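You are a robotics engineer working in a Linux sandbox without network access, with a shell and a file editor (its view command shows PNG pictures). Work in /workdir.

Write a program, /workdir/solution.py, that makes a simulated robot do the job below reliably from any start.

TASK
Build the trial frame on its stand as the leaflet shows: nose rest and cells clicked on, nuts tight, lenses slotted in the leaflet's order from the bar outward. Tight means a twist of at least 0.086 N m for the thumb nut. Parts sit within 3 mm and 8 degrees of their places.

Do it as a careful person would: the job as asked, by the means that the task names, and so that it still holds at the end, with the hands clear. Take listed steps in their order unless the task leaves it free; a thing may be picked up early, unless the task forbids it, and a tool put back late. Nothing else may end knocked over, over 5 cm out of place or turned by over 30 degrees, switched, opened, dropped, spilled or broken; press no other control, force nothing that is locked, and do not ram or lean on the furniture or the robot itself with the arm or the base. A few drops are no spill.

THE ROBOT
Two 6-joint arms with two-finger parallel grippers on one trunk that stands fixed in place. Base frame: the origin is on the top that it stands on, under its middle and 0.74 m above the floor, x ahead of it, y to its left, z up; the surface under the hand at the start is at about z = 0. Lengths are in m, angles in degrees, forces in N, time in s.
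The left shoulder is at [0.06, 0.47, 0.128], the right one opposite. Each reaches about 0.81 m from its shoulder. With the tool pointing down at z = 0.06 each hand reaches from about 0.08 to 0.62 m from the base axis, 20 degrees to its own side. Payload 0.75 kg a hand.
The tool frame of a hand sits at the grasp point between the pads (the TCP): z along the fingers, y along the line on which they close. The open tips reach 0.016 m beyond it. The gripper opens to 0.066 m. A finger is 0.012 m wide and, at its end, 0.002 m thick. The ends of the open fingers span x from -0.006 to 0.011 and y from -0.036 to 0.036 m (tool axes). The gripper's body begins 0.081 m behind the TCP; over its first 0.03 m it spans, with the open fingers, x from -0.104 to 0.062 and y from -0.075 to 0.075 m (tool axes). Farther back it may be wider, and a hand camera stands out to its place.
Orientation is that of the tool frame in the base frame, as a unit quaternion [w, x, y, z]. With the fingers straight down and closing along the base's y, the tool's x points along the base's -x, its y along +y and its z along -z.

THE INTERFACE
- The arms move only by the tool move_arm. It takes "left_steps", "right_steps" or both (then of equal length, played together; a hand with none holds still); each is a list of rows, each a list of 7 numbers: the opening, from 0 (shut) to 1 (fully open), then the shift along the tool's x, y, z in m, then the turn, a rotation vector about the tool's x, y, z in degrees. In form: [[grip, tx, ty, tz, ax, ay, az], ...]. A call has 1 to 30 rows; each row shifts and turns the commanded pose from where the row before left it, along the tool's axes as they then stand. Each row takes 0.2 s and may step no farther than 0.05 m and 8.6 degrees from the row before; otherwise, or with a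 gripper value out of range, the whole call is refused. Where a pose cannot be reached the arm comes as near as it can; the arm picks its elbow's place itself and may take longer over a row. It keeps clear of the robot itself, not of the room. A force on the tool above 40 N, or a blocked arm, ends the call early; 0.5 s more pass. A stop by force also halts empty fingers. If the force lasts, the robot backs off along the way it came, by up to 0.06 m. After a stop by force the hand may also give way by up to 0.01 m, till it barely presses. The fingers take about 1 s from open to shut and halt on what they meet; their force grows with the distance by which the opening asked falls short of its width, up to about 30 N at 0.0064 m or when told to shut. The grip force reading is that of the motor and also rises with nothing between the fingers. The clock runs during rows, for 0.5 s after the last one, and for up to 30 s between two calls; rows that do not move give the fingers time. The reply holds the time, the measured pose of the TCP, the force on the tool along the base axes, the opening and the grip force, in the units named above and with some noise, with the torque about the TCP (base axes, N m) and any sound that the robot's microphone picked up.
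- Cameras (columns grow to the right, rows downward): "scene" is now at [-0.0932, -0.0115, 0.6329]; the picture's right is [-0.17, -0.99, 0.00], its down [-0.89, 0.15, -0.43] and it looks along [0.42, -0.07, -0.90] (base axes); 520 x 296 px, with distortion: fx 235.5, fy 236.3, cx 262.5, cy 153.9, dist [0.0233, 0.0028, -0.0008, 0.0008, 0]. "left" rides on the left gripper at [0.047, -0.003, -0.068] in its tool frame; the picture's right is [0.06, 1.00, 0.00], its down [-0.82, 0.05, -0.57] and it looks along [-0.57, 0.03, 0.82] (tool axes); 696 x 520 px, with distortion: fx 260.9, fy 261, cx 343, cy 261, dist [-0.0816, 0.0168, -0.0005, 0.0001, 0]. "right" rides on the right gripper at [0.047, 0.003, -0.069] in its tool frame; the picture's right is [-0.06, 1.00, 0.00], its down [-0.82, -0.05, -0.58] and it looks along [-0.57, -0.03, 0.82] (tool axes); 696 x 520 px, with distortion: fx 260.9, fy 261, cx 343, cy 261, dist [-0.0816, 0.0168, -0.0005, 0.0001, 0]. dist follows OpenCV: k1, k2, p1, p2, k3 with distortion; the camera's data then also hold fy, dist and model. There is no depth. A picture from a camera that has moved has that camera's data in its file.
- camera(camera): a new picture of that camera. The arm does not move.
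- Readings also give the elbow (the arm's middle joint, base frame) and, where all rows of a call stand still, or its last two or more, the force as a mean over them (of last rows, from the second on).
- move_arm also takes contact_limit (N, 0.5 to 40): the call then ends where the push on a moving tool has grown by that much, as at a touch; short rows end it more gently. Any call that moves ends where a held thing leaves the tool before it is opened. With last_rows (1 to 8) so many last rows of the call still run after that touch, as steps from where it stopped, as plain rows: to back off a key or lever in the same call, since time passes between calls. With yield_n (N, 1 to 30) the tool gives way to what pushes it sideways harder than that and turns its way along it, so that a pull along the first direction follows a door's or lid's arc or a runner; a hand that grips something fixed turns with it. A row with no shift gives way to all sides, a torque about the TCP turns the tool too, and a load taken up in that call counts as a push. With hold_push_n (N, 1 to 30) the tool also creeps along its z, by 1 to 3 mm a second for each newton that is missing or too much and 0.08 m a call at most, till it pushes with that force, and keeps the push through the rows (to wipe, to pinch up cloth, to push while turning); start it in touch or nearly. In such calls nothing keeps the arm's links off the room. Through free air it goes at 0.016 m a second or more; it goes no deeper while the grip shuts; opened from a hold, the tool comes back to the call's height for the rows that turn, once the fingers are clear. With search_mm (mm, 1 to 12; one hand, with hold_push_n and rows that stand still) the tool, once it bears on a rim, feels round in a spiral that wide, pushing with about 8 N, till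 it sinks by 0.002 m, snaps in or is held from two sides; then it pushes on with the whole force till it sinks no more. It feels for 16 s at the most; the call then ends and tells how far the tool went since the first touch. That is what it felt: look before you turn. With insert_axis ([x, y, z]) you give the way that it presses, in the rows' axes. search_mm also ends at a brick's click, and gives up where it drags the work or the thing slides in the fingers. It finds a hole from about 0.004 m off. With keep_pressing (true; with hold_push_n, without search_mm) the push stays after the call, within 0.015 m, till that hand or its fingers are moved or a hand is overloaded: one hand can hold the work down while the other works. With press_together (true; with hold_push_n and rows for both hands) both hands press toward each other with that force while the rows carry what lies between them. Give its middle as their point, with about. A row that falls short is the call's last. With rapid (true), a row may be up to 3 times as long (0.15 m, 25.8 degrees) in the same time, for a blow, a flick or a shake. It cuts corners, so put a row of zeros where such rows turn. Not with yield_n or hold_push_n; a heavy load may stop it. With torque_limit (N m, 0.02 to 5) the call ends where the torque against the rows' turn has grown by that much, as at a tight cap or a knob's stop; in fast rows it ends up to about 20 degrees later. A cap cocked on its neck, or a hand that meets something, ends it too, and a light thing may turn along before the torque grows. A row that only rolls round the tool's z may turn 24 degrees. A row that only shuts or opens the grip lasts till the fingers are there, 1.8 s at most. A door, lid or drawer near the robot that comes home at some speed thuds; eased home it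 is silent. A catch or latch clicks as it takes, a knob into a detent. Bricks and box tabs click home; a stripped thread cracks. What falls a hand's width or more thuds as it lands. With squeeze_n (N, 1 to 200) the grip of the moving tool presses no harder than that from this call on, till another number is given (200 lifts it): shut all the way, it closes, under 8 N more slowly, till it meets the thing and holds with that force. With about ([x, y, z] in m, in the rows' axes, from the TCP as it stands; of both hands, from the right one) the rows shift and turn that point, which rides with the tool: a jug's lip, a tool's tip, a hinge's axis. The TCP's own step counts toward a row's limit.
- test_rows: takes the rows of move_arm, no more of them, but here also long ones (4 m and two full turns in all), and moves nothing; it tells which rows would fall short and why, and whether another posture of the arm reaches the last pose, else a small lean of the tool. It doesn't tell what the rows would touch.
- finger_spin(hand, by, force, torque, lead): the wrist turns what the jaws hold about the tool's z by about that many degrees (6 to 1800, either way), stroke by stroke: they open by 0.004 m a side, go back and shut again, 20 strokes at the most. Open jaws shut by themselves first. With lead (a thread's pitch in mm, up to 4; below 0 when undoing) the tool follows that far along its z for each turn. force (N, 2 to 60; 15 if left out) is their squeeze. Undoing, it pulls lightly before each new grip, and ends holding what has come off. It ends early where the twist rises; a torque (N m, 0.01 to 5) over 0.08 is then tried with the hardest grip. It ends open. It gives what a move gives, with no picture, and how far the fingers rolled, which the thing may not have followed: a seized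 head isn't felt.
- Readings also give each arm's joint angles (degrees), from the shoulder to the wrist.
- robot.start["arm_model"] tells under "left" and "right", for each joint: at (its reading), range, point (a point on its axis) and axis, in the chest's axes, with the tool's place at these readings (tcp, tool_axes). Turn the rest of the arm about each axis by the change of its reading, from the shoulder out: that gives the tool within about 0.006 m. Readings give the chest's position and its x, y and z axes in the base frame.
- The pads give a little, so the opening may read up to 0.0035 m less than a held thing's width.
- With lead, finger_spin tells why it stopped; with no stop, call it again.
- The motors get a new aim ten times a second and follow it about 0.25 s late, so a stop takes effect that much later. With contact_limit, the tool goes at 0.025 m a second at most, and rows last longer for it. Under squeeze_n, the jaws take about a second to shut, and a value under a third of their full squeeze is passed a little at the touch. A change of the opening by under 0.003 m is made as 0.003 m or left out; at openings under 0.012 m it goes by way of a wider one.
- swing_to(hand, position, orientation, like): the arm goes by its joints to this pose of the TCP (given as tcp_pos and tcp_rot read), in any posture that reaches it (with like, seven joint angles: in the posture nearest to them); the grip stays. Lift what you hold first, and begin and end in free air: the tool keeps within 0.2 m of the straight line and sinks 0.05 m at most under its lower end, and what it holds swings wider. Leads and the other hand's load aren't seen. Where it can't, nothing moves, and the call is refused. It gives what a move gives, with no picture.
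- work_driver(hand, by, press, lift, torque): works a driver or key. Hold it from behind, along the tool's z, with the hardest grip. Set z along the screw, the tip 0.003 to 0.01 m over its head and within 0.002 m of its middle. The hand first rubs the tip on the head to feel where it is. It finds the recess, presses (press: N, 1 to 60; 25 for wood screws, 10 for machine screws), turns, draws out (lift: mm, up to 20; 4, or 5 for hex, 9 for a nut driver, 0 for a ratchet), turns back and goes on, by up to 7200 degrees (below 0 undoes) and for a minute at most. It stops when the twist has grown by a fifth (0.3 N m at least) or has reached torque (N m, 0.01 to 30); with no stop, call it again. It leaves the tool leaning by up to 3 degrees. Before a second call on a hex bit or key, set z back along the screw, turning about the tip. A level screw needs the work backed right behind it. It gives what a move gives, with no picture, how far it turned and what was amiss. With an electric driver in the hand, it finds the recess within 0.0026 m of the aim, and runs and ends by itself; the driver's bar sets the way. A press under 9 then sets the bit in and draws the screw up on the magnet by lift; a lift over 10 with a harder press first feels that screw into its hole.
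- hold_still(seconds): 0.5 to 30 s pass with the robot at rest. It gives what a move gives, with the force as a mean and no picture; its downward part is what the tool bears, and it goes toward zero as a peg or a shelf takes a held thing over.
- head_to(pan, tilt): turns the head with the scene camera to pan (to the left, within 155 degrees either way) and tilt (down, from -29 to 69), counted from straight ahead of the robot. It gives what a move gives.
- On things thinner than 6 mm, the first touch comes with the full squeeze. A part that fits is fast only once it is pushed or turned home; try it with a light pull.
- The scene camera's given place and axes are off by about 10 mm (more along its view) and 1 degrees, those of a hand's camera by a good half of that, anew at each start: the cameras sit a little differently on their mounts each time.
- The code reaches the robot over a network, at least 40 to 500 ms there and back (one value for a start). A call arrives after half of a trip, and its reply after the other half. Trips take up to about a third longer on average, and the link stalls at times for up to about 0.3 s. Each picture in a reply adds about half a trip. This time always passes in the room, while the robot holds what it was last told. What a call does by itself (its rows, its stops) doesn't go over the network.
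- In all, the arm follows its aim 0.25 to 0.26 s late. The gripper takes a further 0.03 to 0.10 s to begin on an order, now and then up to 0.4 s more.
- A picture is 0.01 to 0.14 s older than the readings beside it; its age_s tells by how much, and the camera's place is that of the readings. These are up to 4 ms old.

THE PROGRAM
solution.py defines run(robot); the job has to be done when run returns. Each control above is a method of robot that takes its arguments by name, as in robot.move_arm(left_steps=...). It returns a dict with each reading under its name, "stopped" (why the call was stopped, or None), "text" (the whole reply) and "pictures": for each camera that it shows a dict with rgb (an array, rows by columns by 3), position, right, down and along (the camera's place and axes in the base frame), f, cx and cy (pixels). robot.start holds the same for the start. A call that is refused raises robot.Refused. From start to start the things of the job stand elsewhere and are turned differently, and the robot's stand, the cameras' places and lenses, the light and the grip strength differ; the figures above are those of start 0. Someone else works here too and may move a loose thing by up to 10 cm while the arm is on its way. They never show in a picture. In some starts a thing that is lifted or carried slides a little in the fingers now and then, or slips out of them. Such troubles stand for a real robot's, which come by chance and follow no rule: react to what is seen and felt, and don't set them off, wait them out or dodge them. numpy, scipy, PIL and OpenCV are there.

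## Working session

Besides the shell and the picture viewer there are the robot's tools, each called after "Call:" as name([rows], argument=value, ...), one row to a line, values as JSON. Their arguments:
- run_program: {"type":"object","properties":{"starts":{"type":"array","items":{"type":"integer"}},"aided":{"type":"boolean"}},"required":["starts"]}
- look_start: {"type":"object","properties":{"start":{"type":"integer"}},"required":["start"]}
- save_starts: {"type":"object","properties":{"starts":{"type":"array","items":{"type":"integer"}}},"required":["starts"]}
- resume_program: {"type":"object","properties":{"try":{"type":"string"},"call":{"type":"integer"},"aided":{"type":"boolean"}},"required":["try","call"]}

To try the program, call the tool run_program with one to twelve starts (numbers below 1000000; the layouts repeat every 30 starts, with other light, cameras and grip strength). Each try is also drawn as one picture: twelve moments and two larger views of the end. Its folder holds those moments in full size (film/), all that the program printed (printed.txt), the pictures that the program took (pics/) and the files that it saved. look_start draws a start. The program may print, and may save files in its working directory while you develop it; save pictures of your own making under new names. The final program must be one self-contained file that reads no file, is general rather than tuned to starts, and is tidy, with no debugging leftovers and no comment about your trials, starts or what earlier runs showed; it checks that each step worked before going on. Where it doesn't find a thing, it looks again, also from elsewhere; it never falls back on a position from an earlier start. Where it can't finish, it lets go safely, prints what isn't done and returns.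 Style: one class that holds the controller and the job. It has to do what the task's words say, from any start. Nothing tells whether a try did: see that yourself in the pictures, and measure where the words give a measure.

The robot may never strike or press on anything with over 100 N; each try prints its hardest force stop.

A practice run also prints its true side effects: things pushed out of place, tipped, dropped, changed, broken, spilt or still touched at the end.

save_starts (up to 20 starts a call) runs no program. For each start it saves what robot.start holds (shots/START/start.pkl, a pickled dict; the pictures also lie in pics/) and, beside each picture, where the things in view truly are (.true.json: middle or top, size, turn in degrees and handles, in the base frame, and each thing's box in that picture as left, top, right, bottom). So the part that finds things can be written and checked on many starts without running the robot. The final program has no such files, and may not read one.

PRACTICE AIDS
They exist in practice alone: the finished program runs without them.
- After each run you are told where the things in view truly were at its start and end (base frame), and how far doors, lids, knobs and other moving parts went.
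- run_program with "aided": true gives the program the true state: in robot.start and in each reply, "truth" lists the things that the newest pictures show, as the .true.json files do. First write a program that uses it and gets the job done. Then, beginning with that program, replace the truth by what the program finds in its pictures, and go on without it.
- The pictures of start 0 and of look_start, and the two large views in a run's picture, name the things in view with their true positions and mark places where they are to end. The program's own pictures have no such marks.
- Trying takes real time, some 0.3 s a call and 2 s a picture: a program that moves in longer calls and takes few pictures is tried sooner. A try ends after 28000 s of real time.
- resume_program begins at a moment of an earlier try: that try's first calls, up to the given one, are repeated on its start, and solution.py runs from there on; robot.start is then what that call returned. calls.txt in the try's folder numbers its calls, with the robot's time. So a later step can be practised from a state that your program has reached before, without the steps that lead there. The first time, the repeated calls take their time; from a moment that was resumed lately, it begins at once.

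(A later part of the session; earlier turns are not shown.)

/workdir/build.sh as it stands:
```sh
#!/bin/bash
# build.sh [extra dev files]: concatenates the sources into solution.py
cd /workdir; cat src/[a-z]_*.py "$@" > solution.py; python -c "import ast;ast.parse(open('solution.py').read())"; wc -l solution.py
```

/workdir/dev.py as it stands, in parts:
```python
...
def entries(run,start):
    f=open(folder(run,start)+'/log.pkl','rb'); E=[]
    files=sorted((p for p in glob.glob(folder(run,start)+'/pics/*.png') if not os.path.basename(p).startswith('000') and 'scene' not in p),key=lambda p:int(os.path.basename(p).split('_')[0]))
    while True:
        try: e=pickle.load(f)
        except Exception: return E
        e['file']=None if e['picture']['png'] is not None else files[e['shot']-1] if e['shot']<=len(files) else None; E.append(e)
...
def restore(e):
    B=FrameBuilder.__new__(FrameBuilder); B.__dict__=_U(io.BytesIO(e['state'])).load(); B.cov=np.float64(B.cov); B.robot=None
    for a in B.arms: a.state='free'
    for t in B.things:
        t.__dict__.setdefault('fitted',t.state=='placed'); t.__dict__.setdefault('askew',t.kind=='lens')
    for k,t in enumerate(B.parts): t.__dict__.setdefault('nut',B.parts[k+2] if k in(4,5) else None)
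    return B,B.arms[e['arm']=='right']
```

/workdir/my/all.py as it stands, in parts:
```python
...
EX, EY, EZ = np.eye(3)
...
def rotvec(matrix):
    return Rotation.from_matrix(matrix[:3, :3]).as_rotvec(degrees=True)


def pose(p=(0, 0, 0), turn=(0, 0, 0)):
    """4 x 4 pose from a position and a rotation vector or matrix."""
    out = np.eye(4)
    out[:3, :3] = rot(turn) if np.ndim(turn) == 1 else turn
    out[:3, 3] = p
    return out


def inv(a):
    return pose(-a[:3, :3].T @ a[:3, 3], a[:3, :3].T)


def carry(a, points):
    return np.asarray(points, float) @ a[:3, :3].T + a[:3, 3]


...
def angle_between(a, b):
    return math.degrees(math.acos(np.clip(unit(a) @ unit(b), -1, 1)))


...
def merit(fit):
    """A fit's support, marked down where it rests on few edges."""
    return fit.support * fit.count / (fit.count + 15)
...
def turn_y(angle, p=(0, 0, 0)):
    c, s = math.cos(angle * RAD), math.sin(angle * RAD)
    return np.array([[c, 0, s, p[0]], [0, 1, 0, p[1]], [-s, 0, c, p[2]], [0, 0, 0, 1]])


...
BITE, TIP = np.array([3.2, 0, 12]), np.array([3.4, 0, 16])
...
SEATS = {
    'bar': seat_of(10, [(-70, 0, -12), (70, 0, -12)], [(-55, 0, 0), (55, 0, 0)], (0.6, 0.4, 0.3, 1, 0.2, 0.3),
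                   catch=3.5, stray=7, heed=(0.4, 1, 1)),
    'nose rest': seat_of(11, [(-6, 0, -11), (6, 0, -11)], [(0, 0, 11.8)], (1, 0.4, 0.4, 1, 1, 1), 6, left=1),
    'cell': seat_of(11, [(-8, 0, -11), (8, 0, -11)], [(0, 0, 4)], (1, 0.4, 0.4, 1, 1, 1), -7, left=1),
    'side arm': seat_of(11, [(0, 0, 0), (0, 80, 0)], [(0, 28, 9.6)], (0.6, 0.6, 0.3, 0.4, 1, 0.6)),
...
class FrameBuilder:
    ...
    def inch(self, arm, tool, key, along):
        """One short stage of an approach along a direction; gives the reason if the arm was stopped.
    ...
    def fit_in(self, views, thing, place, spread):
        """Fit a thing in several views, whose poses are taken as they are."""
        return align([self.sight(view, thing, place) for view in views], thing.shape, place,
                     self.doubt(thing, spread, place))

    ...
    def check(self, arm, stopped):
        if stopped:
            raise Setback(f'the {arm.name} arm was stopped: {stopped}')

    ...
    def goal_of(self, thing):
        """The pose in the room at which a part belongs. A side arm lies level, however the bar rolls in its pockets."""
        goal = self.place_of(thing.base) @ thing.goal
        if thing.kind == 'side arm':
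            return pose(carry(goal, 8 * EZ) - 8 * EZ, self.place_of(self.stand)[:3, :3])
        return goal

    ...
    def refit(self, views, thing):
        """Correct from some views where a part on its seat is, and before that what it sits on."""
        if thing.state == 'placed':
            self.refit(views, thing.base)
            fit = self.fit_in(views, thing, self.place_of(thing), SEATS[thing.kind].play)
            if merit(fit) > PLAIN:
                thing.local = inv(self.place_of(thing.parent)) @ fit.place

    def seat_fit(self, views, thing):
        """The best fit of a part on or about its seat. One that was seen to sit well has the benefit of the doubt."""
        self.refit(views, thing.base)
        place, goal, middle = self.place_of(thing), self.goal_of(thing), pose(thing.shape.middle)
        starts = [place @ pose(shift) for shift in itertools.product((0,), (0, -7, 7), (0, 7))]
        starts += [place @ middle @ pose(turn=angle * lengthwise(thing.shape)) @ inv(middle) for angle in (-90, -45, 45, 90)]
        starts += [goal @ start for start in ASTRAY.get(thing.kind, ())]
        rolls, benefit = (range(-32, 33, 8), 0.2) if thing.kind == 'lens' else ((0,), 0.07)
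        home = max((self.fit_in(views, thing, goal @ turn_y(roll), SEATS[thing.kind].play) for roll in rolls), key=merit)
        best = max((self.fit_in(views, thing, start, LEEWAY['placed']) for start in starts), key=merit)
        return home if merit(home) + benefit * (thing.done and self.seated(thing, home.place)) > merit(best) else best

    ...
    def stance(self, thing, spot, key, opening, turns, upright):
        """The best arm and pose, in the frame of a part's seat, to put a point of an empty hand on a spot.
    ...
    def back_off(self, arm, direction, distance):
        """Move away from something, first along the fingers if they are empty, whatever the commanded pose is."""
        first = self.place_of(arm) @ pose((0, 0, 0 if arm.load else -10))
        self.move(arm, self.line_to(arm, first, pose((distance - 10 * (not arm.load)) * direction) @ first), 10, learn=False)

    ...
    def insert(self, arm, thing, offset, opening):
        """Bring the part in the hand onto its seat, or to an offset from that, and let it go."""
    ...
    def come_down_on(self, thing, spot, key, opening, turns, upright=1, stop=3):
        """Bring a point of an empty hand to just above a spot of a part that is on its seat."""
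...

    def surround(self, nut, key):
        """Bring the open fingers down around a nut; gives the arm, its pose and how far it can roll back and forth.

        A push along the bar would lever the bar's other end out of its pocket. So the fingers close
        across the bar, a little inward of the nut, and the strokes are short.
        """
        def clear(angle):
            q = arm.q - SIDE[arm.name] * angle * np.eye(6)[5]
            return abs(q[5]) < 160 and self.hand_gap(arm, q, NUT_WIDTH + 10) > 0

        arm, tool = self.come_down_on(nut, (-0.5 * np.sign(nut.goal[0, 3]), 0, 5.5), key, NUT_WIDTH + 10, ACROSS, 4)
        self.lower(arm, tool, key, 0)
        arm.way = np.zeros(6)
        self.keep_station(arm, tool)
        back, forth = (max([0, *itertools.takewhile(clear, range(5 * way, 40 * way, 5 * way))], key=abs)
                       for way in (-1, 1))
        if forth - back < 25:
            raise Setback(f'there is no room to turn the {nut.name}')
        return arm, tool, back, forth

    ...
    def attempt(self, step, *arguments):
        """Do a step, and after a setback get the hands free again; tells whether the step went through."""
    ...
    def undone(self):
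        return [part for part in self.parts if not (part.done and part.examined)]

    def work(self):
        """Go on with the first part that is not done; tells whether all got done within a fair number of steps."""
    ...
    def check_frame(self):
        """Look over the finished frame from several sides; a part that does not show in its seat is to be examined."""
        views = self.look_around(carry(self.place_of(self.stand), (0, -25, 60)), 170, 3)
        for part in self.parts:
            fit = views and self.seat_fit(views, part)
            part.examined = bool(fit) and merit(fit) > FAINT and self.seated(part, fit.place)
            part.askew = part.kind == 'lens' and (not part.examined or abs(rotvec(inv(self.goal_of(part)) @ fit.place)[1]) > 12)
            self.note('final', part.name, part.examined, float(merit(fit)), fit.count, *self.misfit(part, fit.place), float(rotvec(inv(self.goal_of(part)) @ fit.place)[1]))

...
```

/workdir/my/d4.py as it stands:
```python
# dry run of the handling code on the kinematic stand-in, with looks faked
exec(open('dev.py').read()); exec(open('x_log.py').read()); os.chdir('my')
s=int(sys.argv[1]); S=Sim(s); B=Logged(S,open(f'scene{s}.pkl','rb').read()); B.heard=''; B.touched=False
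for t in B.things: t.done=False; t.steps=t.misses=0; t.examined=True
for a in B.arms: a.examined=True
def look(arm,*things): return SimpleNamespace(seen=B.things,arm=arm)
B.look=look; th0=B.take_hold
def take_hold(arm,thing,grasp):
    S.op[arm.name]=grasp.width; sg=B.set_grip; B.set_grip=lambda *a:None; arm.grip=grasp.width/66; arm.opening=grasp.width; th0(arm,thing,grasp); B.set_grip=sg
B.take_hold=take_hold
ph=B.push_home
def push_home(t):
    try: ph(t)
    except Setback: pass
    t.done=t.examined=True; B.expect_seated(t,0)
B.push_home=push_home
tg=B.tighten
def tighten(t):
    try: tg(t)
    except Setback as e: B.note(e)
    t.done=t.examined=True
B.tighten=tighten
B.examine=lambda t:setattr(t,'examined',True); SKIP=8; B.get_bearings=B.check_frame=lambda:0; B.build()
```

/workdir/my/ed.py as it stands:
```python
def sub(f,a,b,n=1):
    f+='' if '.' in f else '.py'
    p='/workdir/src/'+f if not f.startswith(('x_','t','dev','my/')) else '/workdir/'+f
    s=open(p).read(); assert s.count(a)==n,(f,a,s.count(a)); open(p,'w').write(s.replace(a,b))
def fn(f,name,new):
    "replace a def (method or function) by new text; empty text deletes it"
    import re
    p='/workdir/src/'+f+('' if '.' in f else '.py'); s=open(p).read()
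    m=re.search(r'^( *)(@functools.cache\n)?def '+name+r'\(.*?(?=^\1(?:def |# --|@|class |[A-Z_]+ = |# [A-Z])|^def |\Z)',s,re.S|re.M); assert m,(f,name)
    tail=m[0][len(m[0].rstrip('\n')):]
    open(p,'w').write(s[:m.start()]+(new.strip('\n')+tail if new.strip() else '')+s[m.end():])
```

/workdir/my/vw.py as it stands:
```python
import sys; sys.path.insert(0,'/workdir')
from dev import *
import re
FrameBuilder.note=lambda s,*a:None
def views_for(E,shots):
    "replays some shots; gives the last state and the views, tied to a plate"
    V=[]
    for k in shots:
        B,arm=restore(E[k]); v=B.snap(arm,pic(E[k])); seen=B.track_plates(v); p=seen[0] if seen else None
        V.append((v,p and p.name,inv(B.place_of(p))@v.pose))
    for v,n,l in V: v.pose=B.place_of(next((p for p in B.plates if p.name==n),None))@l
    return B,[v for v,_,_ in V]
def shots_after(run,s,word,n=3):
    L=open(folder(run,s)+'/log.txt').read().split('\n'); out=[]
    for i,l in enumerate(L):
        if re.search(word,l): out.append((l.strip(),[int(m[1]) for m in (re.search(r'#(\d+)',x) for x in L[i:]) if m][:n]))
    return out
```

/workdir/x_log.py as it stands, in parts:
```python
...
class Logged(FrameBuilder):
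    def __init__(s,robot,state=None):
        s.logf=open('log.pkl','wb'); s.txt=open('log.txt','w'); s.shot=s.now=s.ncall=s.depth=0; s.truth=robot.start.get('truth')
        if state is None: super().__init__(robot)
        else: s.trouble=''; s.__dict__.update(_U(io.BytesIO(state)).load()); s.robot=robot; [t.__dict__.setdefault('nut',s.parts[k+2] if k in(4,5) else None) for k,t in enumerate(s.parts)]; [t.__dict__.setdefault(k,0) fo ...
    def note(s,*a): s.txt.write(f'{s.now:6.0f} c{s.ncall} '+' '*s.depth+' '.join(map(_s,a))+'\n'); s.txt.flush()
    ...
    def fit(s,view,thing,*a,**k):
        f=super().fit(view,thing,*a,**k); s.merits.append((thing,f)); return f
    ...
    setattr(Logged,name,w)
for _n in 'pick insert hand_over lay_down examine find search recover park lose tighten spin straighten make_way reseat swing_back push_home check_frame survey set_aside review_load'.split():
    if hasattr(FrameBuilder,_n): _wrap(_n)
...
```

View /workdir/my/a.png

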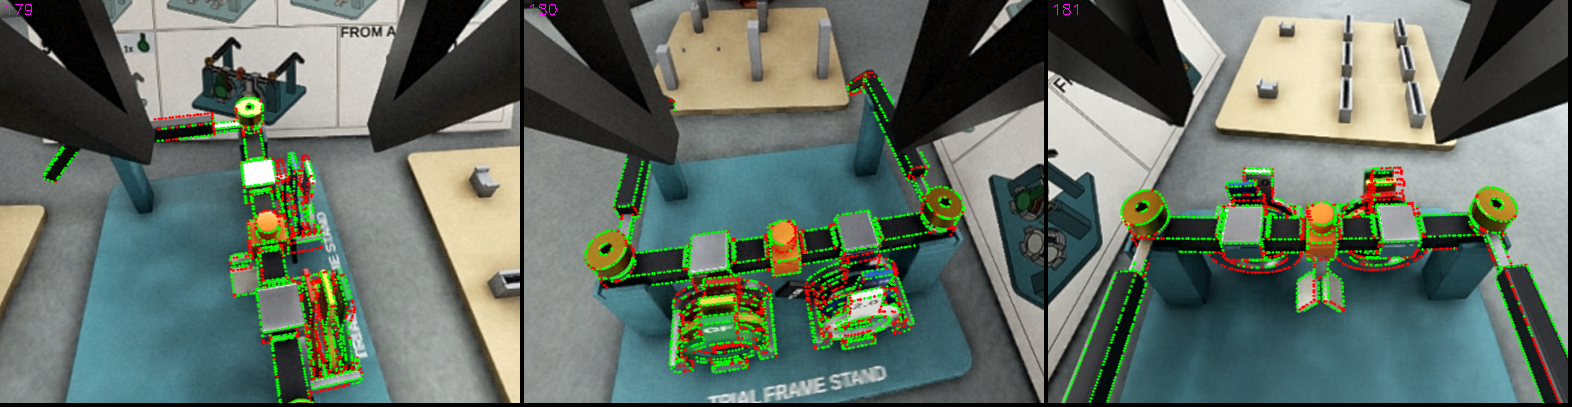

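```bash
cd /workdir && cat src/f_control.py
```

```text
class Setback(Exception):
    """A step did not go as planned."""


class FrameBuilder:
    """Builds the trial frame with two arms and their hand cameras."""

    def __init__(self, robot):
        self.robot = robot
        self.cov = np.zeros((0, 0))
        self.things, self.leaflet = [], pose((455, 0, 0))
        self.heard, self.trouble, self.touched = '', 'none', False
        self.arms = [self.add_arm(hand) for hand in SIDE]
        self.take_readings(robot.start)
        self.stand, self.parts_board, self.lens_board = self.plates = [self.add_thing(name, name) for name in PLATES]
        self.parts = self.add_parts()

    # -- What is known: one filter over the arms' errors and the poses of all things -------------

    def add_unknowns(self, spread):
        count = len(self.cov)
        self.cov = np.pad(self.cov, (0, len(spread)))
        self.cov[count:, count:] = np.diag(np.square(spread))
        return slice(count, count + len(spread))

    def add_arm(self, hand):
        picture = self.robot.start['pictures'][hand]
        tool = tool_reading(self.robot.start, hand)
        mount = inv(tool) @ camera_reading(picture)
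        arm = Node(name=hand, kind='arm', state='free', parent=None, errors=EXACT.copy(), load=None, grip=1.0,
                   at=self.add_unknowns(ERROR_SPREAD), q=joints_for(hand, tool), aim=None, sure=False,
                   way=np.zeros(6), bias=np.zeros((2, 6)), mount=mount, white=grey_level(picture['rgb']),
                   examined=False)
        arm.camera = Node(name=hand + ' camera', kind='camera', parent=arm, local=mount,
                          at=self.add_unknowns((5, 4, 7, 0.4, 0.4, 0.4)))
        return arm

    def add_thing(self, name, model, base=None, goal=None):
        thing = Node(name=name, model=model, kind='lens' if model.endswith(' lens') else model, base=base, goal=goal,
                     shape=SHAPES[model], parent=None, local=None, at=self.add_unknowns(np.zeros(6)), state='unseen',
                     examined=False, fitted=False, done=False, askew=model.endswith(' lens'),
                     last_seen=None, blanks=[], failed=[], nut=None, run=0,
                     steps=0, misses=0, pushes=0, reviews=0, impasses=0)
        self.things.append(thing)
        return thing

    def other(self, arm):
        return self.arms[arm is self.arms[0]]

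    def riders(self, node):
        """All things that go along with a node."""
        return [rider for thing in self.things if thing.parent is node for rider in (thing, *self.riders(thing))]

    def place_of(self, node):
        """The pose in the room of an arm's tool, a camera or a thing."""
        if node is None:
            return np.eye(4)
        if node.kind == 'arm':
            return links(node.name, node.q, node.errors)[-1]
        return self.place_of(node.parent) @ node.local

    def motion_of(self, node):
        """How a node moves in the room with each of the filter's unknowns."""
        out = np.zeros((6, len(self.cov)))
        while node is not None:
            out[:, node.at] = (error_jacobian(node.name, node.q, node.errors) if node.kind == 'arm'
                               else adjoint(self.place_of(node)))
            node = node.parent
        return out

    def relative_motion(self, thing, node):
        """The same for a thing as seen from a node, along the thing's own axes."""
        return adjoint(inv(self.place_of(thing))) @ (self.motion_of(thing) - self.motion_of(node))

    def put(self, thing, parent, place, state):
        """Forget where a thing was and take it to be about there."""
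        thing.parent, thing.local, thing.state = parent, inv(self.place_of(parent)) @ place, state
        self.cov[thing.at] = self.cov[:, thing.at] = 0

    def doubt(self, thing, spread, place):
        """Covariance for spreads about a thing's middle, along the tool's axes, its own or the room's."""
        axes = thing.local if thing.state == 'held' else np.eye(4) if thing.state in ('placed', 'slotted') else place
        shares = np.r_[1, 1, 1, STAUNCH.get((thing.kind, thing.state), (1, 1, 1))]
        return scatter(pose(thing.shape.middle, axes[:3, :3].T), shares * spread)

    def loosen(self, thing, spread):
        self.cov[thing.at, thing.at] += self.doubt(thing, spread, self.place_of(thing))

    def fuse(self, thing, camera, fit, floor, gate):
        """Update the filter with a fitted pose, unless that is too far from what the filter expects."""
        wanted = inv(self.place_of(camera)) @ fit.place

        def miss():
            return twist(inv(self.place_of(thing)) @ self.place_of(camera) @ wanted)

        jacobian = self.relative_motion(thing, camera)
        spread = self.cov @ jacobian.T
        prior = jacobian @ spread + 1e-6 * np.eye(6)
        blunt = np.linalg.inv(np.eye(6) + fit.information @ floor)
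        information = blunt @ fit.information
        gain = np.linalg.inv(np.eye(6) + information @ prior)
        shift = prior @ gain @ (information @ miss() + blunt @ fit.pull)
        left_over = miss() - shift
        fit.surprise = shift @ np.linalg.solve(prior, shift) + left_over @ information @ left_over
        if fit.surprise > gate:
            return False
        for _ in range(2):
            step = spread @ np.linalg.solve(prior, miss() - left_over)
            for arm in self.arms:
                arm.errors = arm.errors + step[arm.at]
            for node in [arm.camera for arm in self.arms] + self.things:
                if node.local is not None:
                    node.local = stepped(node.local, step[node.at])
        self.cov = self.cov - spread @ gain @ information @ spread.T
        self.cov = (self.cov + self.cov.T) / 2
        return True

    def set_joints(self, arm, q):
        """Take new joint readings; the tool's own small error fades as the posture changes."""
        kept = math.exp(-np.linalg.norm(q - arm.q) / 60)
        tool = np.arange(arm.at.stop - 6, arm.at.stop)
        arm.q, arm.errors = q, np.r_[arm.errors[:-6], arm.errors[-6:] * kept]
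        self.cov[tool] *= kept
        self.cov[:, tool] *= kept
        self.cov[tool, tool] += (1 - kept ** 2 + 0.002) * ERROR_SPREAD[-6:] ** 2

    def take_readings(self, reply):
        for arm in self.arms:
            self.set_joints(arm, joint_reading(reply, arm.name))
            arm.opening = reply[arm.name + '_opening'] * 1000
            arm.force, arm.torque = (np.array(reply[arm.name + key]) for key in ('_ft_force', '_torque'))
        self.heard += reply.get('text', '')
        return reply

    # -- Moving ----------------------------------------------------------------------------------

    def call(self, control, **arguments):
        try:
            return self.take_readings(getattr(self.robot, control)(**arguments))
        except self.robot.Refused as refusal:
            raise Setback(f'{control} was refused: {refusal}') from refusal

    def lead(self, arm, q):
        """The aim that brings the joints to q."""
        return q + drag(q, arm.way) + arm.bias[(arm.way > 0) * 1, range(6)]

    def posture(self, arm, tool):
        """The joints for a pose of the tool. To reach farther, the hand leans about its fingertips or its load."""
        pivot = carry(tool @ arm.load.local, arm.load.shape.middle) if arm.load else carry(tool, BITE)
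        for lean in np.arange(0, 30, 0.5):
            q = joints_for(arm.name, leaning(arm.name, tool, pivot, lean), arm.errors)
            if q[2] >= LOWEST[2] and q[4] <= HIGHEST[4]:
                break
        return np.clip(q, LOWEST, HIGHEST)

    def anchor(self, arm):
        """Set the commanded pose anew, which rows can only change but not tell."""
        aim = self.lead(arm, self.posture(arm, self.place_of(arm)))
        tool = links(arm.name, aim)[-1]
        x, y, z, w = Rotation.from_matrix(tool[:3, :3]).as_quat()
        self.call('swing_to', hand=arm.name, position=(tool[:3, 3] / 1000).tolist(), orientation=[w, x, y, z],
                  like=np.insert(aim, 2, 0).tolist())
        arm.aim, arm.sure = aim, True

    def send(self, arm, aims, **options):
        """Play joint aims as rows; gives the reason if the arm was stopped."""
        frames = [links(arm.name, arm.aim)[-1]]
        for aim in aims:
            start, end = frames[-1], links(arm.name, aim)[-1]
            step = gap(end, start)
            count = 1 + int(max(np.linalg.norm(step[:3]) / 49, np.linalg.norm(step[3:]) / 8.5))
            frames += [between(start, end, (k + 1) / count) for k in range(count)]
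        for first in range(0, len(frames) - 1, 30):
            part = frames[first:first + 31]
            rows = [[arm.grip, *(twist(inv(a) @ b) / (1000, 1000, 1000, 1, 1, 1)).tolist()]
                    for a, b in zip(part, part[1:])]
            reply = self.call('move_arm', **{arm.name + '_steps': rows}, **options)
            if reply['stopped']:
                arm.aim, arm.sure = arm.q, False
                return reply['stopped']
        arm.aim = aims[-1]
        return None

    def move(self, arm, path, pace=32.0, learn=True, **options):
        """Take the joints along a path, at most pace millimetres a row, easing in and out."""
        path = np.array([arm.q, *path])
        tools = [links(arm.name, q)[-1] for q in path]
        steps = np.array([gap(b, a) for a, b in zip(tools, tools[1:])])
        cost = np.max([np.linalg.norm(steps[:, :3], axis=1), np.linalg.norm(steps[:, 3:], axis=1) * 4.2,
                       np.abs(np.diff(path, axis=0)).max(1) * 3], 0)
        done = np.r_[0, np.cumsum(cost + 1e-6)]
        count = int(done[-1] / pace + min(2.9, 1 + done[-1] / 8))
        speed = np.minimum(1, np.minimum(np.arange(1, count + 1) / 2, np.arange(count, 0, -1) / 4))
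        marks = np.cumsum(speed) / speed.sum() * done[-1]
        aims, last, stride = [], arm.q, np.zeros(6)
        for q in np.array([np.interp(marks, done, joint) for joint in path.T]).T:
            way = np.where(np.abs(q - last) > 0.02, np.sign(q - last), arm.way)
            stride = np.where(way == arm.way, stride, 0) + np.abs(q - last)
            arm.way, last = way, q
            aims.append(self.lead(arm, q))
        stopped = self.send(arm, aims, **options)
        arm.wanted, arm.trim = path[-1], np.zeros(6)
        if learn and not stopped:
            miss = (arm.aim - self.lead(arm, arm.q)) * (stride > 0.6)
            if np.abs(miss).max() > 1.2:
                arm.sure = False
            else:
                forward = (arm.way > 0) * 1
                arm.bias[forward, range(6)] += 0.3 * miss
                arm.bias[1 - forward, range(6)] += 0.15 * miss
        arm.offset = arm.bias[(arm.way > 0) * 1, range(6)]
        return stopped

    def inch(self, arm, tool, key, along):
        """One short stage of an approach along a direction; gives the reason if the arm was stopped.

        It makes up for what the last stage missed at a key point of the tool.
        """
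        def joints(place):
            return self.posture(arm, place @ pose(-key))

        here, last, goal = (place @ pose(key) for place in (
            self.place_of(arm), links(arm.name, arm.wanted, arm.errors)[-1], tool))
        shift, turn = np.split(gap(last, here), 2)
        miss = np.r_[shift - 0.7 * along * (shift @ along), along * (turn @ along)]
        arm.trim = arm.trim + 0.5 * miss
        arm.way = np.clip((joints(nudge(here, miss + gap(goal, last))) - arm.q) / 0.08, -1, 1)
        start, end = joints(nudge(last, arm.trim)), joints(nudge(goal, arm.trim))
        arm.wanted = joints(goal)
        return self.send(arm, [q + drag(q, arm.way) + arm.offset for q in ((start + 2 * end) / 3, end)])

    def roll(self, arm, *moves):
        """For each move (opening, angle): set the grip and then turn the hand about its own axis."""
        rows = []
        for opening, angle in moves:
            arm.grip, count = opening / 66, 1 + int(abs(angle) / 23.9)
            rows += [[arm.grip, 0, 0, 0, 0, 0, turn] for turn in [0] + [angle / count] * count]
            arm.aim = arm.aim - SIDE[arm.name] * angle * np.eye(6)[5]
        stopped = self.call('move_arm', **{arm.name + '_steps': rows})['stopped']
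        if stopped:
            arm.aim, arm.sure = arm.q, False
        self.check(arm, stopped)

    def relax(self, arm):
        """Take the push off a hand, so that it stays where it is when it lets go."""
        arm.way, arm.wanted, arm.trim = arm.way / 2, arm.q, np.zeros(6)
        self.send(arm, [arm.q + drag(arm.q, arm.way) + arm.offset])

    def set_grip(self, arm, opening):
        arm.grip = min(1.0, opening / 66)
        self.send(arm, [arm.aim])

    def line_to(self, arm, *tools):
        """The joint path that takes the tool straight from pose to pose."""
        path = []
        for start, end in zip((self.place_of(arm), *tools), tools):
            count = 1 + int(np.linalg.norm(gap(end, start) * (1, 1, 1, 2, 2, 2)) / 8)
            path += [self.posture(arm, between(start, end, (k + 1) / count)) for k in range(count)]
        return path

    def aside(self, arm, tool, points, along):
        """How far points that ride with the tool are beside their places, across a direction."""
        miss = carry(tool, points) - carry(self.place_of(arm), points)
        return miss - np.outer(miss @ along, along)
```

```bash
cd /workdir && cat src/e_things.py; cat my/ed.py
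```

```text
# ---------------------------------------------------------------------------
# The job, as the leaflet shows it.
# ---------------------------------------------------------------------------

SHAPES = {'stand': make_shape(stand_solids()), 'parts board': make_shape(parts_board_solids()),
          'lens board': make_shape(lens_board_solids()), 'bar': make_shape(bar_solids()),
          'nose rest': make_shape(nose_rest_solids()), 'cell': make_shape(cell_solids()),
          'side arm': make_shape(side_arm_solids()), 'nut': make_shape(nut_solids())}
# Material and half size of the three flat things that the parts stand on.
PLATES = {'stand': ('teal', (91.7, 79.7)), 'parts board': ('wood', (99.8, 99.8)),
          'lens board': ('wood', (99.8, 99.8))}
# Lenses from the bar outward, for the cells on the left and on the right as seen from the front.
LENS_ORDER = {-1: ('red', 'yellow', 'green'), 1: ('black', 'blue', 'white')}
SLOTS = -12.4, -19.4, -26.4
SHAPES.update({colour + ' lens': make_shape(lens_solids(colour)) for side in LENS_ORDER.values() for colour in side})
# Where the parts are kept: the board and the poses on it.
HOMES = {'bar': ('lens board', [pose((0, 62, 32))]), 'nose rest': ('parts board', [pose((66, -72, 54.3))]),
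         'cell': ('parts board', [pose((55, 12, 70)), pose((55, 78, 70))]),
         'side arm': ('parts board', [pose((-42, -65, 43)), pose((-80, -65, 43))]),
         'nut': ('parts board', [pose((2, -75, PLATE_TOP)), pose((2, -35, PLATE_TOP))])}
HOMES['lens'] = 'lens board', [pose((x, y, 27.3)) for x in (-62, 0, 62) for y in (-8, -68)]
# The directions of each kind of part that can point up when it lies loose.
RESTS = {'bar': [EZ, EY], 'nut': [EZ, -EZ, EY], 'lens': [EY, (0.95, 0, -0.31), (-0.95, 0, -0.31)],
         'nose rest': [(0, -0.94, -0.35), (0, 0.9, 0.44), (-0.99, 0, -0.11), (0.99, 0, -0.11)],
         'cell': [EY, (0, 0.85, -0.53), (0, -0.96, 0.28), EZ, (0.91, 0.05, -0.4), (-0.91, 0.05, -0.4)],
         'side arm': [(0, 0.21, 0.98), EX, -EX, -EZ]}
# Those of them in which it is safe to lay the part down for a new grip.
STEADY = {'bar': RESTS['bar'], 'nut': RESTS['nut'], 'lens': [], 'nose rest': RESTS['nose rest'],
          'cell': RESTS['cell'][:3], 'side arm': RESTS['side arm'][:3]}
# Where each kind of part may be pinched: the middle between the fingers, the closing axis, the width and a cost.
PINCHES = {
    'bar': [((x, 0, -4), EY, 9.8, abs(x) / 2) for x in (0, -15, 15, -30, 30, -52, 52)]
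           + [((x, 0, -5.9), EZ, 11.8, 15) for x in (-32, 32)],
    'nose rest': [((x, 0, -1.5), EY, 16.7, abs(x)) for x in (0, -2.5, 2.5)]
                 + [((0, y, 1), EX, 11.8, 5 + abs(y)) for y in (0, -3, 3)] + [((0, 0, 9.5), EX, 10.3, 15)]
                 + [((x, 13, -34), EY, 13.3, 8) for x in (-6, 6)]
                 + [((0, 7.65, -19), EY, 3.3, 12), ((0, 7.65, -19), EX, 5.8, 12), ((0, 13, -38.5), EX, 21.5, 20)],
    'cell': [((0, 0, -1.5), EY, 16.7, 0), ((0, 0, -1), EX, 15.6, 10), ((0, -20, -56), EX, 16.4, 25)]
            + [((0, y, -37), EX, 46.4, 0) for y in (-9, -22)]
            + [((x, -18.5, -39), EY, 25.6, 10) for x in (-20, 20)]
            + [(rot((0, a, 0)) @ (0, -5.5, -19.7) - 35.7 * EZ, rot((0, a, 0)) @ EZ, 7.2, 30)
               for a in (-138, -42, 42, 138)],
    'side arm': [((0, y, 5.5), EX, 8.8, abs(y - 55) / 3) for y in (35, 55, 90)]
                + [((0, y, 4.9), EZ, 9.4, abs(y - 60) / 3) for y in (35, 60, 88)],
    'nut': [((0, 0, 8.5), EX, 15.6, 0), ((0, 0, 8.5), EY, 15.6, 2), ((0, 0, 5), EX, 15.6, 5), ((0, 0, 6), EZ, 12, 20)],
    'lens': [((0, 0, 38), EY, 2.7, 0), ((0, 0, 26), EY, 2.7, 10), ((0, 0, -13), EY, 2.7, 20)]
            + [((x, 0, 0), EY, 2.7, 25) for x in (-16, 16)] + [((0, y, 0), EX, 37.7, 10) for y in (-3, 3)]}
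# The point of the tool that goes to a pinch's middle, and the middle of the shut fingers' end.
BITE, TIP = np.array([3.2, 0, 12]), np.array([3.4, 0, 16])


def seat_of(entry, keys, tops, play, behind=0, drops=(0,), catch=4.5, left=0, stray=3.3, heed=(1, 1, 1)):
    """How a kind of part goes in.

    entry: the height at which it meets its seat; keys: its points that have to be in line by then;
    tops: where it can be pressed; play: how it may lie once it is in; behind: how far behind the seat
    it comes down at first; drops: how high above it it may be let go; catch: how high it may stay when
    lowered; left: how high it stays till it is fastened; stray: how far aside it can be set right
    on the spot; heed: how much its turn about each axis counts.
    """
    return SimpleNamespace(entry=entry, keys=np.array(keys, float), tops=np.array(tops, float), play=play,
                           behind=behind, drops=drops, catch=catch, left=left, stray=stray, heed=heed)


SEATS = {
    'bar': seat_of(10, [(-70, 0, -12), (70, 0, -12)], [(-55, 0, 0), (55, 0, 0)], (0.6, 0.4, 0.3, 1, 0.2, 0.3),
                   catch=3.5, stray=7, heed=(0.4, 1, 1)),
    'nose rest': seat_of(11, [(-6, 0, -11), (6, 0, -11)], [(0, 0, 11.8)], (1, 0.4, 0.4, 1, 1, 1), 6, left=1),
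    'cell': seat_of(11, [(-8, 0, -11), (8, 0, -11)], [(0, 0, 4)], (1, 0.4, 0.4, 1, 1, 1), -7, left=1),
    'side arm': seat_of(11, [(0, 0, 0), (0, 80, 0)], [(0, 28, 9.6)], (0.6, 0.6, 0.3, 0.4, 1, 0.6)),
    'nut': seat_of(10, [(0, 0, 0)], [(0, 0, 12)], (0.4, 0.4, 1.5, 2, 2, 0.1), left=4.2, heed=(1, 1, 0)),
    'lens': seat_of(19, [(-17, 0, 0), (17, 0, 0)], [(0, 0, 40.6)], (0.8, 0.6, 0.4, 1.5, 3, 1.5), -7,
                    drops=range(2, 11), catch=1.6, heed=(1, 0, 1))}
# How a side arm may miss its seat: with its eye on top of the stud, or swung out of its fork.
ASTRAY = {'side arm': [pose(11 * EZ, -8 * EX)] + [turn_z(angle) for angle in range(-40, 41, 10) if angle]}
CLIPS = 'nose rest', 'cell'
FASTENED = *CLIPS, 'nut'
MOST_STEPS = 30
# Where a part is aimed beside its seat, after it has not gone in so many times.
DITHER = [(0, 0), (0, 0), (1.3, 0), (-1.3, 0), (0, 0.9), (0, -0.9)]
# How a hand may be turned over the frame (heading, slant, cost): any way, or closing across the bar or along it.
ANY_WAY = [(heading, 0, 0) for heading in range(0, 360, 20)]
ACROSS = [(heading, 0, 30 * abs(math.sin(heading * RAD))) for heading in range(0, 360, 15)]
ALONG = [(heading, slant, 0) for heading in (-90, 90) for slant in (0, 8, 16, 24)]
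# Where a nut that stays on top of its stud is tried next.
PROBES = [(0, 2.2), (0, -2.2), (1.8, 0), (-1.8, 0), (0, 0)]
# A nut's width, its way down for each degree, and the degrees that it turns freely before it nears the side arm.
NUT_WIDTH, NUT_LEAD, NUT_RUN = 15.6, 0.7 / 360, 2110
# The twist that makes a nut tight, and what the wrist's own friction adds to its reading.
TIGHT, WRIST_FRICTION = 0.086, 0.024
# The leaflet is a card that leans back from its lower edge; all else on the bench is lower than the ceiling.
LEAFLET_LEAN, LEAFLET_HALF, LEAFLET_HEIGHT = 27, 214, 300
LEAFLET_DRAWINGS = [(153, 38), (25, 42), (-128, 42)] + [(y, z) for y in (153, 52, -50, -151) for z in (124, 212)]
CEILING = 118
# Where the hands pass a part, how far from it the taking hand starts, and the least cost of changing the hold.
MEETING, STAND_OFF, PASSING = (230, 0, 180), 90, 70
# The merit from which a part counts as seen, in the open and among the others on the frame.
PLAIN, FAINT = 0.3, 0.2
# How far a part is looked for around its pose, and how it may shift in the fingers on the way.
LEEWAY = {'loose': (6, 6, 1.5, 4, 4, 10), 'held': (4, 1, 4, 3, 15, 3), 'placed': (2, 2, 3, 3, 3, 3),
          'slotted': (4, 0.2, 1, 0.4, 15, 0.3), 'edge on': (0.7, 0.3, 3, 1, 2, 1)}
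LYING = {'loose': (1.5, 1.5, 0.7, 2, 2, 3), 'slotted': (1, 0.2, 0.4, 0.4, 3, 0.2)}
CARRIED, UNSURE = (0.4, 0.1, 0.8, 0.3, 1.5, 0.3), (3, 3, 2, 7, 7, 8)
# Some parts turn less than that: these shares of the leeway count for their turns.
STAUNCH = {('nut', 'held'): (0.1, 0.1, 0.1), ('nut', 'loose'): (0.15, 0.15, 1), ('nut', 'unseen'): (0.15, 0.15, 1),
           ('side arm', 'held'): (0.3, 0.15, 0.3), ('lens', 'held'): (0.6, 1, 0.4)}


def leaflet_pose(view):
    """The pose of the leaflet's lower edge, found by its dark drawings on light paper; None if not in view."""
    around = [(-15, 0), (15, 0), (0, -6), (-45, 6), (45, 6), (0, -28)]
    spots = carry(turn_y(LEAFLET_LEAN), [(0, y + dy, z + dz) for y, z in LEAFLET_DRAWINGS for dy, dz in around])
    feet = level_grid(np.arange(340, 640, 5.0), np.arange(-220, 320, 5.0), 0).reshape(-1, 1, 3)
    light, found = np.log(cv2.GaussianBlur(view.grey, (0, 0), 1.5) + 10), []
    for yaw in range(-30, 31, 2):
        pixels = pixels_of(view, feet + spots @ rot((0, 0, yaw)).T)
        level, clear = (sample(image, pixels).reshape(len(feet), -1, 6) for image in (light, view.clear))
        contrast = np.minimum(level[..., 3:].min(2) - level[..., :3].max(2), level[..., 3:].min(2) - level.max(2) + 0.4)
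        score = np.mean(ramp(contrast, 0, 0.35) * clear.min(2), 1)
        found.append((score.max(), yaw, score.argmax()))
    score, yaw, k = max(found)
    return turn_z(yaw, feet[k, 0]) if score > 0.35 else None


@functools.cache
def grasps_of(model, kind):
    """The ways to hold a kind of part: poses of the tool in its frame, at every slant about each closing axis."""
    grasps = []
    for (middle, axis, width, cost), slant, flip in itertools.product(PINCHES[kind], range(0, 360, 15), (1, -1)):
        y, z = flip * axis, rot(slant * axis) @ (EX if axis[1] else EY)
        tool = pose(middle, np.c_[np.cross(y, z), y, z]) @ pose(-BITE)
        if hand_clearance(carry(inv(tool), SHAPES[model].cloud), width + 1.4, width + 8) > 0.2:
            # The eye of a side arm is better held toward the camera than behind the fingers.
            blind = kind == 'side arm' and inv(tool)[0, 3] < -15
            grasps.append(Node(tool=tool, width=width, cost=cost + 40 * blind))
    return grasps


def turns_of(kind):
    """The turns that leave a kind of part as it was."""
    return [turn_z(angle) for angle in range(0, 180 if kind == 'nut' else 1, 30)]


@functools.cache
def hands_apart(giver, taker):
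    """The least room between a hand that holds a part and one that comes along its own axis to take it."""
    if giver.tool[:3, 2] @ taker.tool[:3, 2] > 0.55:
        return 0.0
    least = 8.0
    for back in (0, 10, 25, 50):
        relative = inv(giver.tool) @ taker.tool @ pose((0, 0, -back))
        least = min(least, hand_clearance(carry(relative, hand_cloud(taker.width + 12)), giver.width, giver.width + 8, 8))
        if least > 0:
            least = min(least, hand_clearance(carry(inv(relative), hand_cloud(giver.width)), taker.width, taker.width + 12, 8))
        if least <= 0:
            break
    return least


@functools.cache
def rests_for(model, kind, grasp):
    """The resting poses in which a part can be laid on the bench, or taken from it, with a grasp."""
    rests = [resting_pose(SHAPES[model], unit(up)) for up in STEADY[kind]]
    return {k: rest for k, rest in enumerate(rests) if (rest @ grasp.tool)[2, 2] < -0.6
            and abs((rest @ grasp.tool)[2, 1]) < 0.2 and carry(rest @ grasp.tool, hand_hull(grasp.width + 12))[:, 2].min() > 0.6}
def sub(f,a,b,n=1):
    f+='' if '.' in f else '.py'
    p='/workdir/src/'+f if not f.startswith(('x_','t','dev','my/')) else '/workdir/'+f
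    s=open(p).read(); assert s.count(a)==n,(f,a,s.count(a)); open(p,'w').write(s.replace(a,b))
def fn(f,name,new):
    "replace a def (method or function) by new text; empty text deletes it"
    import re
    p='/workdir/src/'+f+('' if '.' in f else '.py'); s=open(p).read()
    m=re.search(r'^( *)(@functools.cache\n)?def '+name+r'\(.*?(?=^\1(?:def |# --|@|class |[A-Z_]+ = |# [A-Z])|^def |\Z)',s,re.S|re.M); assert m,(f,name)
    tail=m[0][len(m[0].rstrip('\n')):]
    open(p,'w').write(s[:m.start()]+(new.strip('\n')+tail if new.strip() else '')+s[m.end():])
```

```bash
cd /workdir && cat > my/q72.py <<'E'
# merit against roll for each lens in the final-check views, with the true tilt
from vw import *
TN={'red':'minus sphere lens','black':'plus sphere lens','yellow':'minus cylinder lens','blue':'plus cylinder lens','green':'filter lens','white':'prism lens'}
run=int(sys.argv[1])
for s in map(int,sys.argv[2:]):
    E={e['shot']:e for e in entries(run,s)}
    for l,sh in shots_after(run,s,'CHECK_FRAME'):
        if len(sh)<3: continue
        B,V=views_for(E,sh); o=[]
        T={x['name']:x for k in sh for x in E[k]['truth'] or []}
        for p in B.parts[8:]:
            B.refit(V,p.base); g=B.goal_of(p)
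            F=[(r,B.fit_in(V,p,g@turn_y(r),SEATS['lens'].play)) for r in range(-64,65,8)]
            near=max((f for r,f in F if abs(r)<=24),key=merit); far=max((f for r,f in F if abs(r)>24),key=merit)
            ro=lambda f:rotvec(inv(g)@f.place)[1]
            c=p.name.split()[0]
            o.append(f"{c[:3]} t{T.get(TN[c],{}).get('tilt',-1):.0f} {merit(near)*100:.0f}@{ro(near):.0f} {merit(far)*100:.0f}@{ro(far):.0f}"+(' !!' if merit(far)>merit(near)-0.03 else ''))
        print(s,' | '.join(o),flush=True)
E
cd my && (python q72.py 37 109 98 101 102 104 105 > q72a.txt 2>&1 & python q72.py 37 286 108 113 107 114 127 > q72b.txt 2>&1; wait); cat q72a.txt q72b.txt
```

```text
109 red t8 54@8 29@32 | bla t61 28@-18 51@-59 !! | yel t5 50@5 24@66 | blu t5 57@5 28@45 | gre t5 54@5 32@-70 | whi t5 55@-5 36@-67
109 red t8 54@8 28@67 | bla t61 28@-0 55@-60 !! | yel t5 54@5 24@34 | blu t5 54@5 28@28 | gre t5 56@5 35@69 | whi t5 54@-5 35@-62
98 red t8 52@7 19@-65 | bla t6 40@5 26@61 | yel t5 57@4 22@-66 | blu t5 62@5 28@68 | gre t2 54@-3 33@-31 | whi t4 56@4 30@-64
101 red t6 46@5 21@29 | bla t8 32@-6 23@-36 | yel t4 48@-3 28@-66 | blu t4 49@4 29@57 | gre t5 49@6 34@-34 | whi t4 58@4 41@-35
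102 red t8 66@-9 41@-34 | bla t8 48@-7 35@-26 | yel t7 52@-8 32@-32 | blu t5 49@-5 32@41 | gre t8 44@-7 27@-59 | whi t3 58@4 39@29
104 red t1 50@0 28@-67 | bla t6 38@-6 29@61 | yel t2 51@4 34@-30 | blu t5 51@5 32@30 | gre t2 49@3 34@-29 | whi t6 58@7 40@-50
105 red t7 54@7 34@40 | bla t1 52@-1 44@37 | yel t3 45@3 30@25 | blu t4 50@4 34@65 | gre t5 54@-5 34@-30 | whi t4 54@5 36@-65
286 red t8 49@7 26@30 | bla t1 44@-3 32@66 | yel t8 42@7 24@32 | blu t3 57@3 32@67 | gre t7 45@7 32@69 | whi t2 54@2 32@66
108 red t4 46@3 31@-68 | bla t5 45@3 34@-40 | yel t4 61@4 38@-65 | blu t4 53@5 35@65 | gre t1 51@1 34@-36 | whi t7 59@-7 41@51
113 red t5 49@5 26@-68 | bla t5 45@4 30@67 | yel t5 43@4 21@-37 | blu t7 48@-7 31@61 | gre t0 47@2 31@-69 | whi t0 50@-0 34@-65
107 red t4 69@-5 43@-65 | bla t8 44@9 31@62 | yel t2 47@1 24@-59 | blu t2 52@1 30@-71 | gre t1 46@1 27@-66 | whi t4 55@-4 37@66
114 red t2 60@-2 25@67 | bla t0 42@-2 22@68 | yel t5 62@-5 25@67 | blu t2 59@-2 27@-66 | gre t6 57@-5 31@59 | whi t7 48@-7 34@-69
127 red t4 53@5 34@-65 | bla t5 46@-5 29@-32 | yel t5 68@-4 41@-59 | blu t5 62@-4 34@-29 | gre t3 54@-3 35@-65 | whi t1 60@-1 45@60
```

```bash
cd /workdir && cat > my/e1.py <<'E'
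import sys; sys.path.insert(0,'/workdir/my')
from ed import *
sub('i_find','range(-32, 33, 8)','range(-64, 65, 8)')
sub('f_control',"""examined=False, fitted=False, done=False, askew=model.endswith(' lens'),
                     last_seen=None,""","""examined=False, fitted=False, done=False, roll=ASKEW,
                     last_seen=None,""")
sub('e_things',"""# Where a nut that stays on top of its stud is tried next.""","""STEEP = [(heading, slant, 0) for heading in (-90, 90) for slant in (16, 22, 30, 38)]
# The rolls from which a lens's tab is askew, and from which it is too far over to be closed on from both sides.
ASKEW, OVER = 12, 28
# Where a nut that stays on top of its stud is tried next.""")
sub('k_hands',"""    def surround(self, nut, key):""","""    def raise_tab(self, lens):
        \"\"\"Push the tab of a lens that has rolled far over most of the way back up, with one finger.\"\"\"
        def spot(roll):
            return carry(lens.goal @ turn_y(roll), (6.7 * side, 0, 40.6)) - (29 * side, 2.2, 5)

        side = np.sign(lens.roll)
        arm, tool = self.come_down_on(lens.base, spot(lens.roll), TIP, 66, STEEP, stop=0)
        for roll in np.linspace(lens.roll, 10 * side, 10)[1:]:
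            shift = self.goal_of(lens.base)[:3, :3] @ (spot(roll) - spot(lens.roll))
            self.check(arm, self.inch(arm, pose(shift) @ tool, TIP, EZ))
        lens.roll = ASKEW
        self.back_off(arm, EZ, 35)

    def surround(self, nut, key):""")
sub('l_job',"""            part.askew = part.kind == 'lens' and (not part.examined or abs(rotvec(inv(self.goal_of(part)) @ fit.place)[1]) > 12)
""","""            part.roll = rotvec(inv(self.goal_of(part)) @ fit.place)[1] if part.examined else ASKEW
""")
fn('l_job','finish','''
    def askew(self, least=ASKEW):
        return [part for part in self.parts if part.kind == 'lens' and abs(part.roll) >= least]

    def finish(self):
        """Stand the lenses' tabs upright and check the frame, till all is well or that has been tried four times."""
        for _ in range(4):
            for lens in self.askew(OVER):
                self.attempt(self.raise_tab, lens) or self.attempt(self.raise_tab, lens)
            for cell, slots in itertools.product(self.parts[2:4], ((0, 1), (1, 2))):
                if any(lens.base is cell for lens in self.askew()):
                    self.attempt(self.straighten, cell, slots) or self.attempt(self.straighten, cell, slots)
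            self.attempt(self.check_frame)
            if not self.undone() and not self.askew() or not self.work():
                return
''')
sub('x_log.py',"'run pushes reviews impasses fitted askew'","'run pushes reviews impasses fitted roll'")
sub('x_log.py',"tighten spin straighten","tighten spin raise_tab straighten")
E
python my/e1.py; grep -n "askew" dev.py my/d4.py my/smoke.py src/*.py | head -20; cat my/smoke.py | head -30; grep -n "STRAIGHTEN\|CHECK_FRAME\|INSERT white\|INSERT green" runs/037_start109/log.txt; ls runs/037_start109/states | sort -n | tail -5; sed -n 985,992p runs/037_start109/calls.txt | cut -c1-150
```

```text
dev.py:79:        t.__dict__.setdefault('fitted',t.state=='placed'); t.__dict__.setdefault('askew',t.kind=='lens')
src/c_vision.py:140:    askew = np.sum(gx ** 2 + gy ** 2, 2) - across
src/c_vision.py:143:    contrast = np.sqrt(np.maximum(across - 2 * askew, 0))[:, 1:-1] / (sample(view.grey, at) + 50)
src/e_things.py:88:# The rolls from which a lens's tab is askew, and from which it is too far over to be closed on from both sides.
src/l_job.py:117:    def askew(self, least=ASKEW):
src/l_job.py:123:            for lens in self.askew(OVER):
src/l_job.py:126:                if any(lens.base is cell for lens in self.askew()):
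src/l_job.py:129:            if not self.undone() and not self.askew() or not self.work():
# runs solution.py on the kinematic stand-in, which serves the recorded picture nearest to the camera's pose
exec(open('dev.py').read())
run_,s=int(sys.argv[1]),int(sys.argv[2]); E=[e for e in entries(run_,s) if e['file']]; E=E[:int(sys.argv[3])]
class Rec(Sim):
    n=0
    def camera(z,camera):
        r=Sim.camera(z,camera); C=camera_reading(r['pictures'][camera]); z.n+=1
        if z.n>int(sys.argv[4]): raise KeyboardInterrupt
        e=min((e for e in E if e['arm']==camera),key=lambda e:np.linalg.norm(gap(camera_reading(e['picture']),C)*(1,1,1,3,3,3)))
        r['pictures'][camera]['rgb']=pic(e)['rgb']; return r
S=Rec(s%30); src=open('solution.py').read(); os.chdir('my'); G={}; exec(compile(src,'solution.py','exec'),G)
try: G['run'](S)
except KeyboardInterrupt: print('smoke ok',S.n)
578:  1422 c989 STRAIGHTEN left cell [0,1]
585:  1461 c1023 STRAIGHTEN left cell [1,2]
589:  1478 c1039 STRAIGHTEN right cell [0,1]
593:  1495 c1055 STRAIGHTEN right cell [1,2]
598:  1518 c1077 CHECK_FRAME
617:  1535 c1084 STRAIGHTEN right cell [0,1]
622:  1567 c1101 STRAIGHTEN right cell [1,2]
626:  1584 c1117 CHECK_FRAME
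898.pkl
923.pkl
937.pkl
955.pkl
970.pkl
985 1418.4 s move_arm
986 1419.2 s move_arm
987 1420.6 s move_arm
988 1422.4 s move_arm
989 1422.5 s camera
990 1427.1 s move_arm
991 1427.2 s camera
992 1428.9 s move_arm
```

```bash
cd /workdir && sed -i "s/t.__dict__.setdefault('askew',t.kind=='lens')/t.__dict__.setdefault('roll',0)/" dev.py && cat > x_exp.py <<'E'
LIMIT,SKIP=3200,0
RESUME='/workdir/runs/037_start109/states/970.pkl'
E
./build.sh x_log.py x_exp.py && cat > my/q73.py <<'E'
# is there a stance for raise_tab, for each lens and side, in the final states of some runs?
from vw import *
for a in sys.argv[1:]:
    run,s=map(int,a.split(':')); e=entries(run,s)[-1]; B,arm=restore(e); o=[]
    for p in B.parts[8:]:
        for roll in (-61,-35,35,61):
            side=np.sign(roll); spot=carry(p.goal@turn_y(roll),(6.7*side,0,40.6))-(29*side,2.2,5)
            try:
                a,l=B.stance(p.base,spot,TIP,66,STEEP,1); o.append(f'{angle_between(l[:3,2],-EZ):.0f}')
            except Setback: o.append('--')
        o.append('|')
    print(s,' '.join(o),flush=True)
E
cd my && python q73.py 37:109 37:98 37:101 37:102 37:104 37:105 37:286 37:108 37:113 37:107 37:114 37:127
```

```text
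2745 solution.py
109 34 29 29 24 | -- 29 29 15 | 6 15 15 17 | 29 15 15 15 | 17 15 15 17 | 22 15 15 15 |
98 17 31 31 31 | 20 31 31 31 | 17 17 17 17 | 18 17 17 3 | 17 17 17 18 | 18 17 17 18 |
101 25 31 31 23 | -- 31 31 25 | 19 17 17 17 | 18 17 17 21 | 17 17 17 17 | 18 17 17 19 |
102 21 36 36 -- | -- 36 36 22 | 8 14 14 18 | 20 14 14 14 | 8 14 14 20 | 20 14 14 14 |
104 24 30 30 17 | 16 30 30 23 | 18 16 16 16 | 16 16 16 20 | 16 16 16 16 | 16 16 16 17 |
105 31 29 29 17 | -- 37 29 15 | 29 15 15 17 | 37 15 15 15 | 19 15 15 21 | 25 15 15 15 |
286 25 32 32 15 | -- 37 37 35 | 13 14 14 15 | -- 15 15 14 | 12 13 13 20 | 21 15 15 15 |
108 24 40 40 -- | 19 31 31 20 | 19 17 17 -- | 39 17 17 19 | 17 17 17 32 | 24 17 17 17 |
113 36 37 37 24 | -- 37 37 15 | 24 15 15 17 | 29 15 15 15 | 15 15 15 17 | 21 15 15 15 |
107 28 40 40 19 | 32 28 28 24 | 22 18 18 19 | 18 18 18 18 | 19 18 18 19 | 25 18 18 18 |
114 19 34 34 16 | 35 31 31 23 | 13 17 17 16 | 23 17 17 17 | 14 17 17 16 | 23 17 17 17 |
127 21 31 31 18 | 24 39 39 19 | 21 17 17 18 | 17 17 17 19 | 17 17 17 31 | 17 17 17 17 |
```

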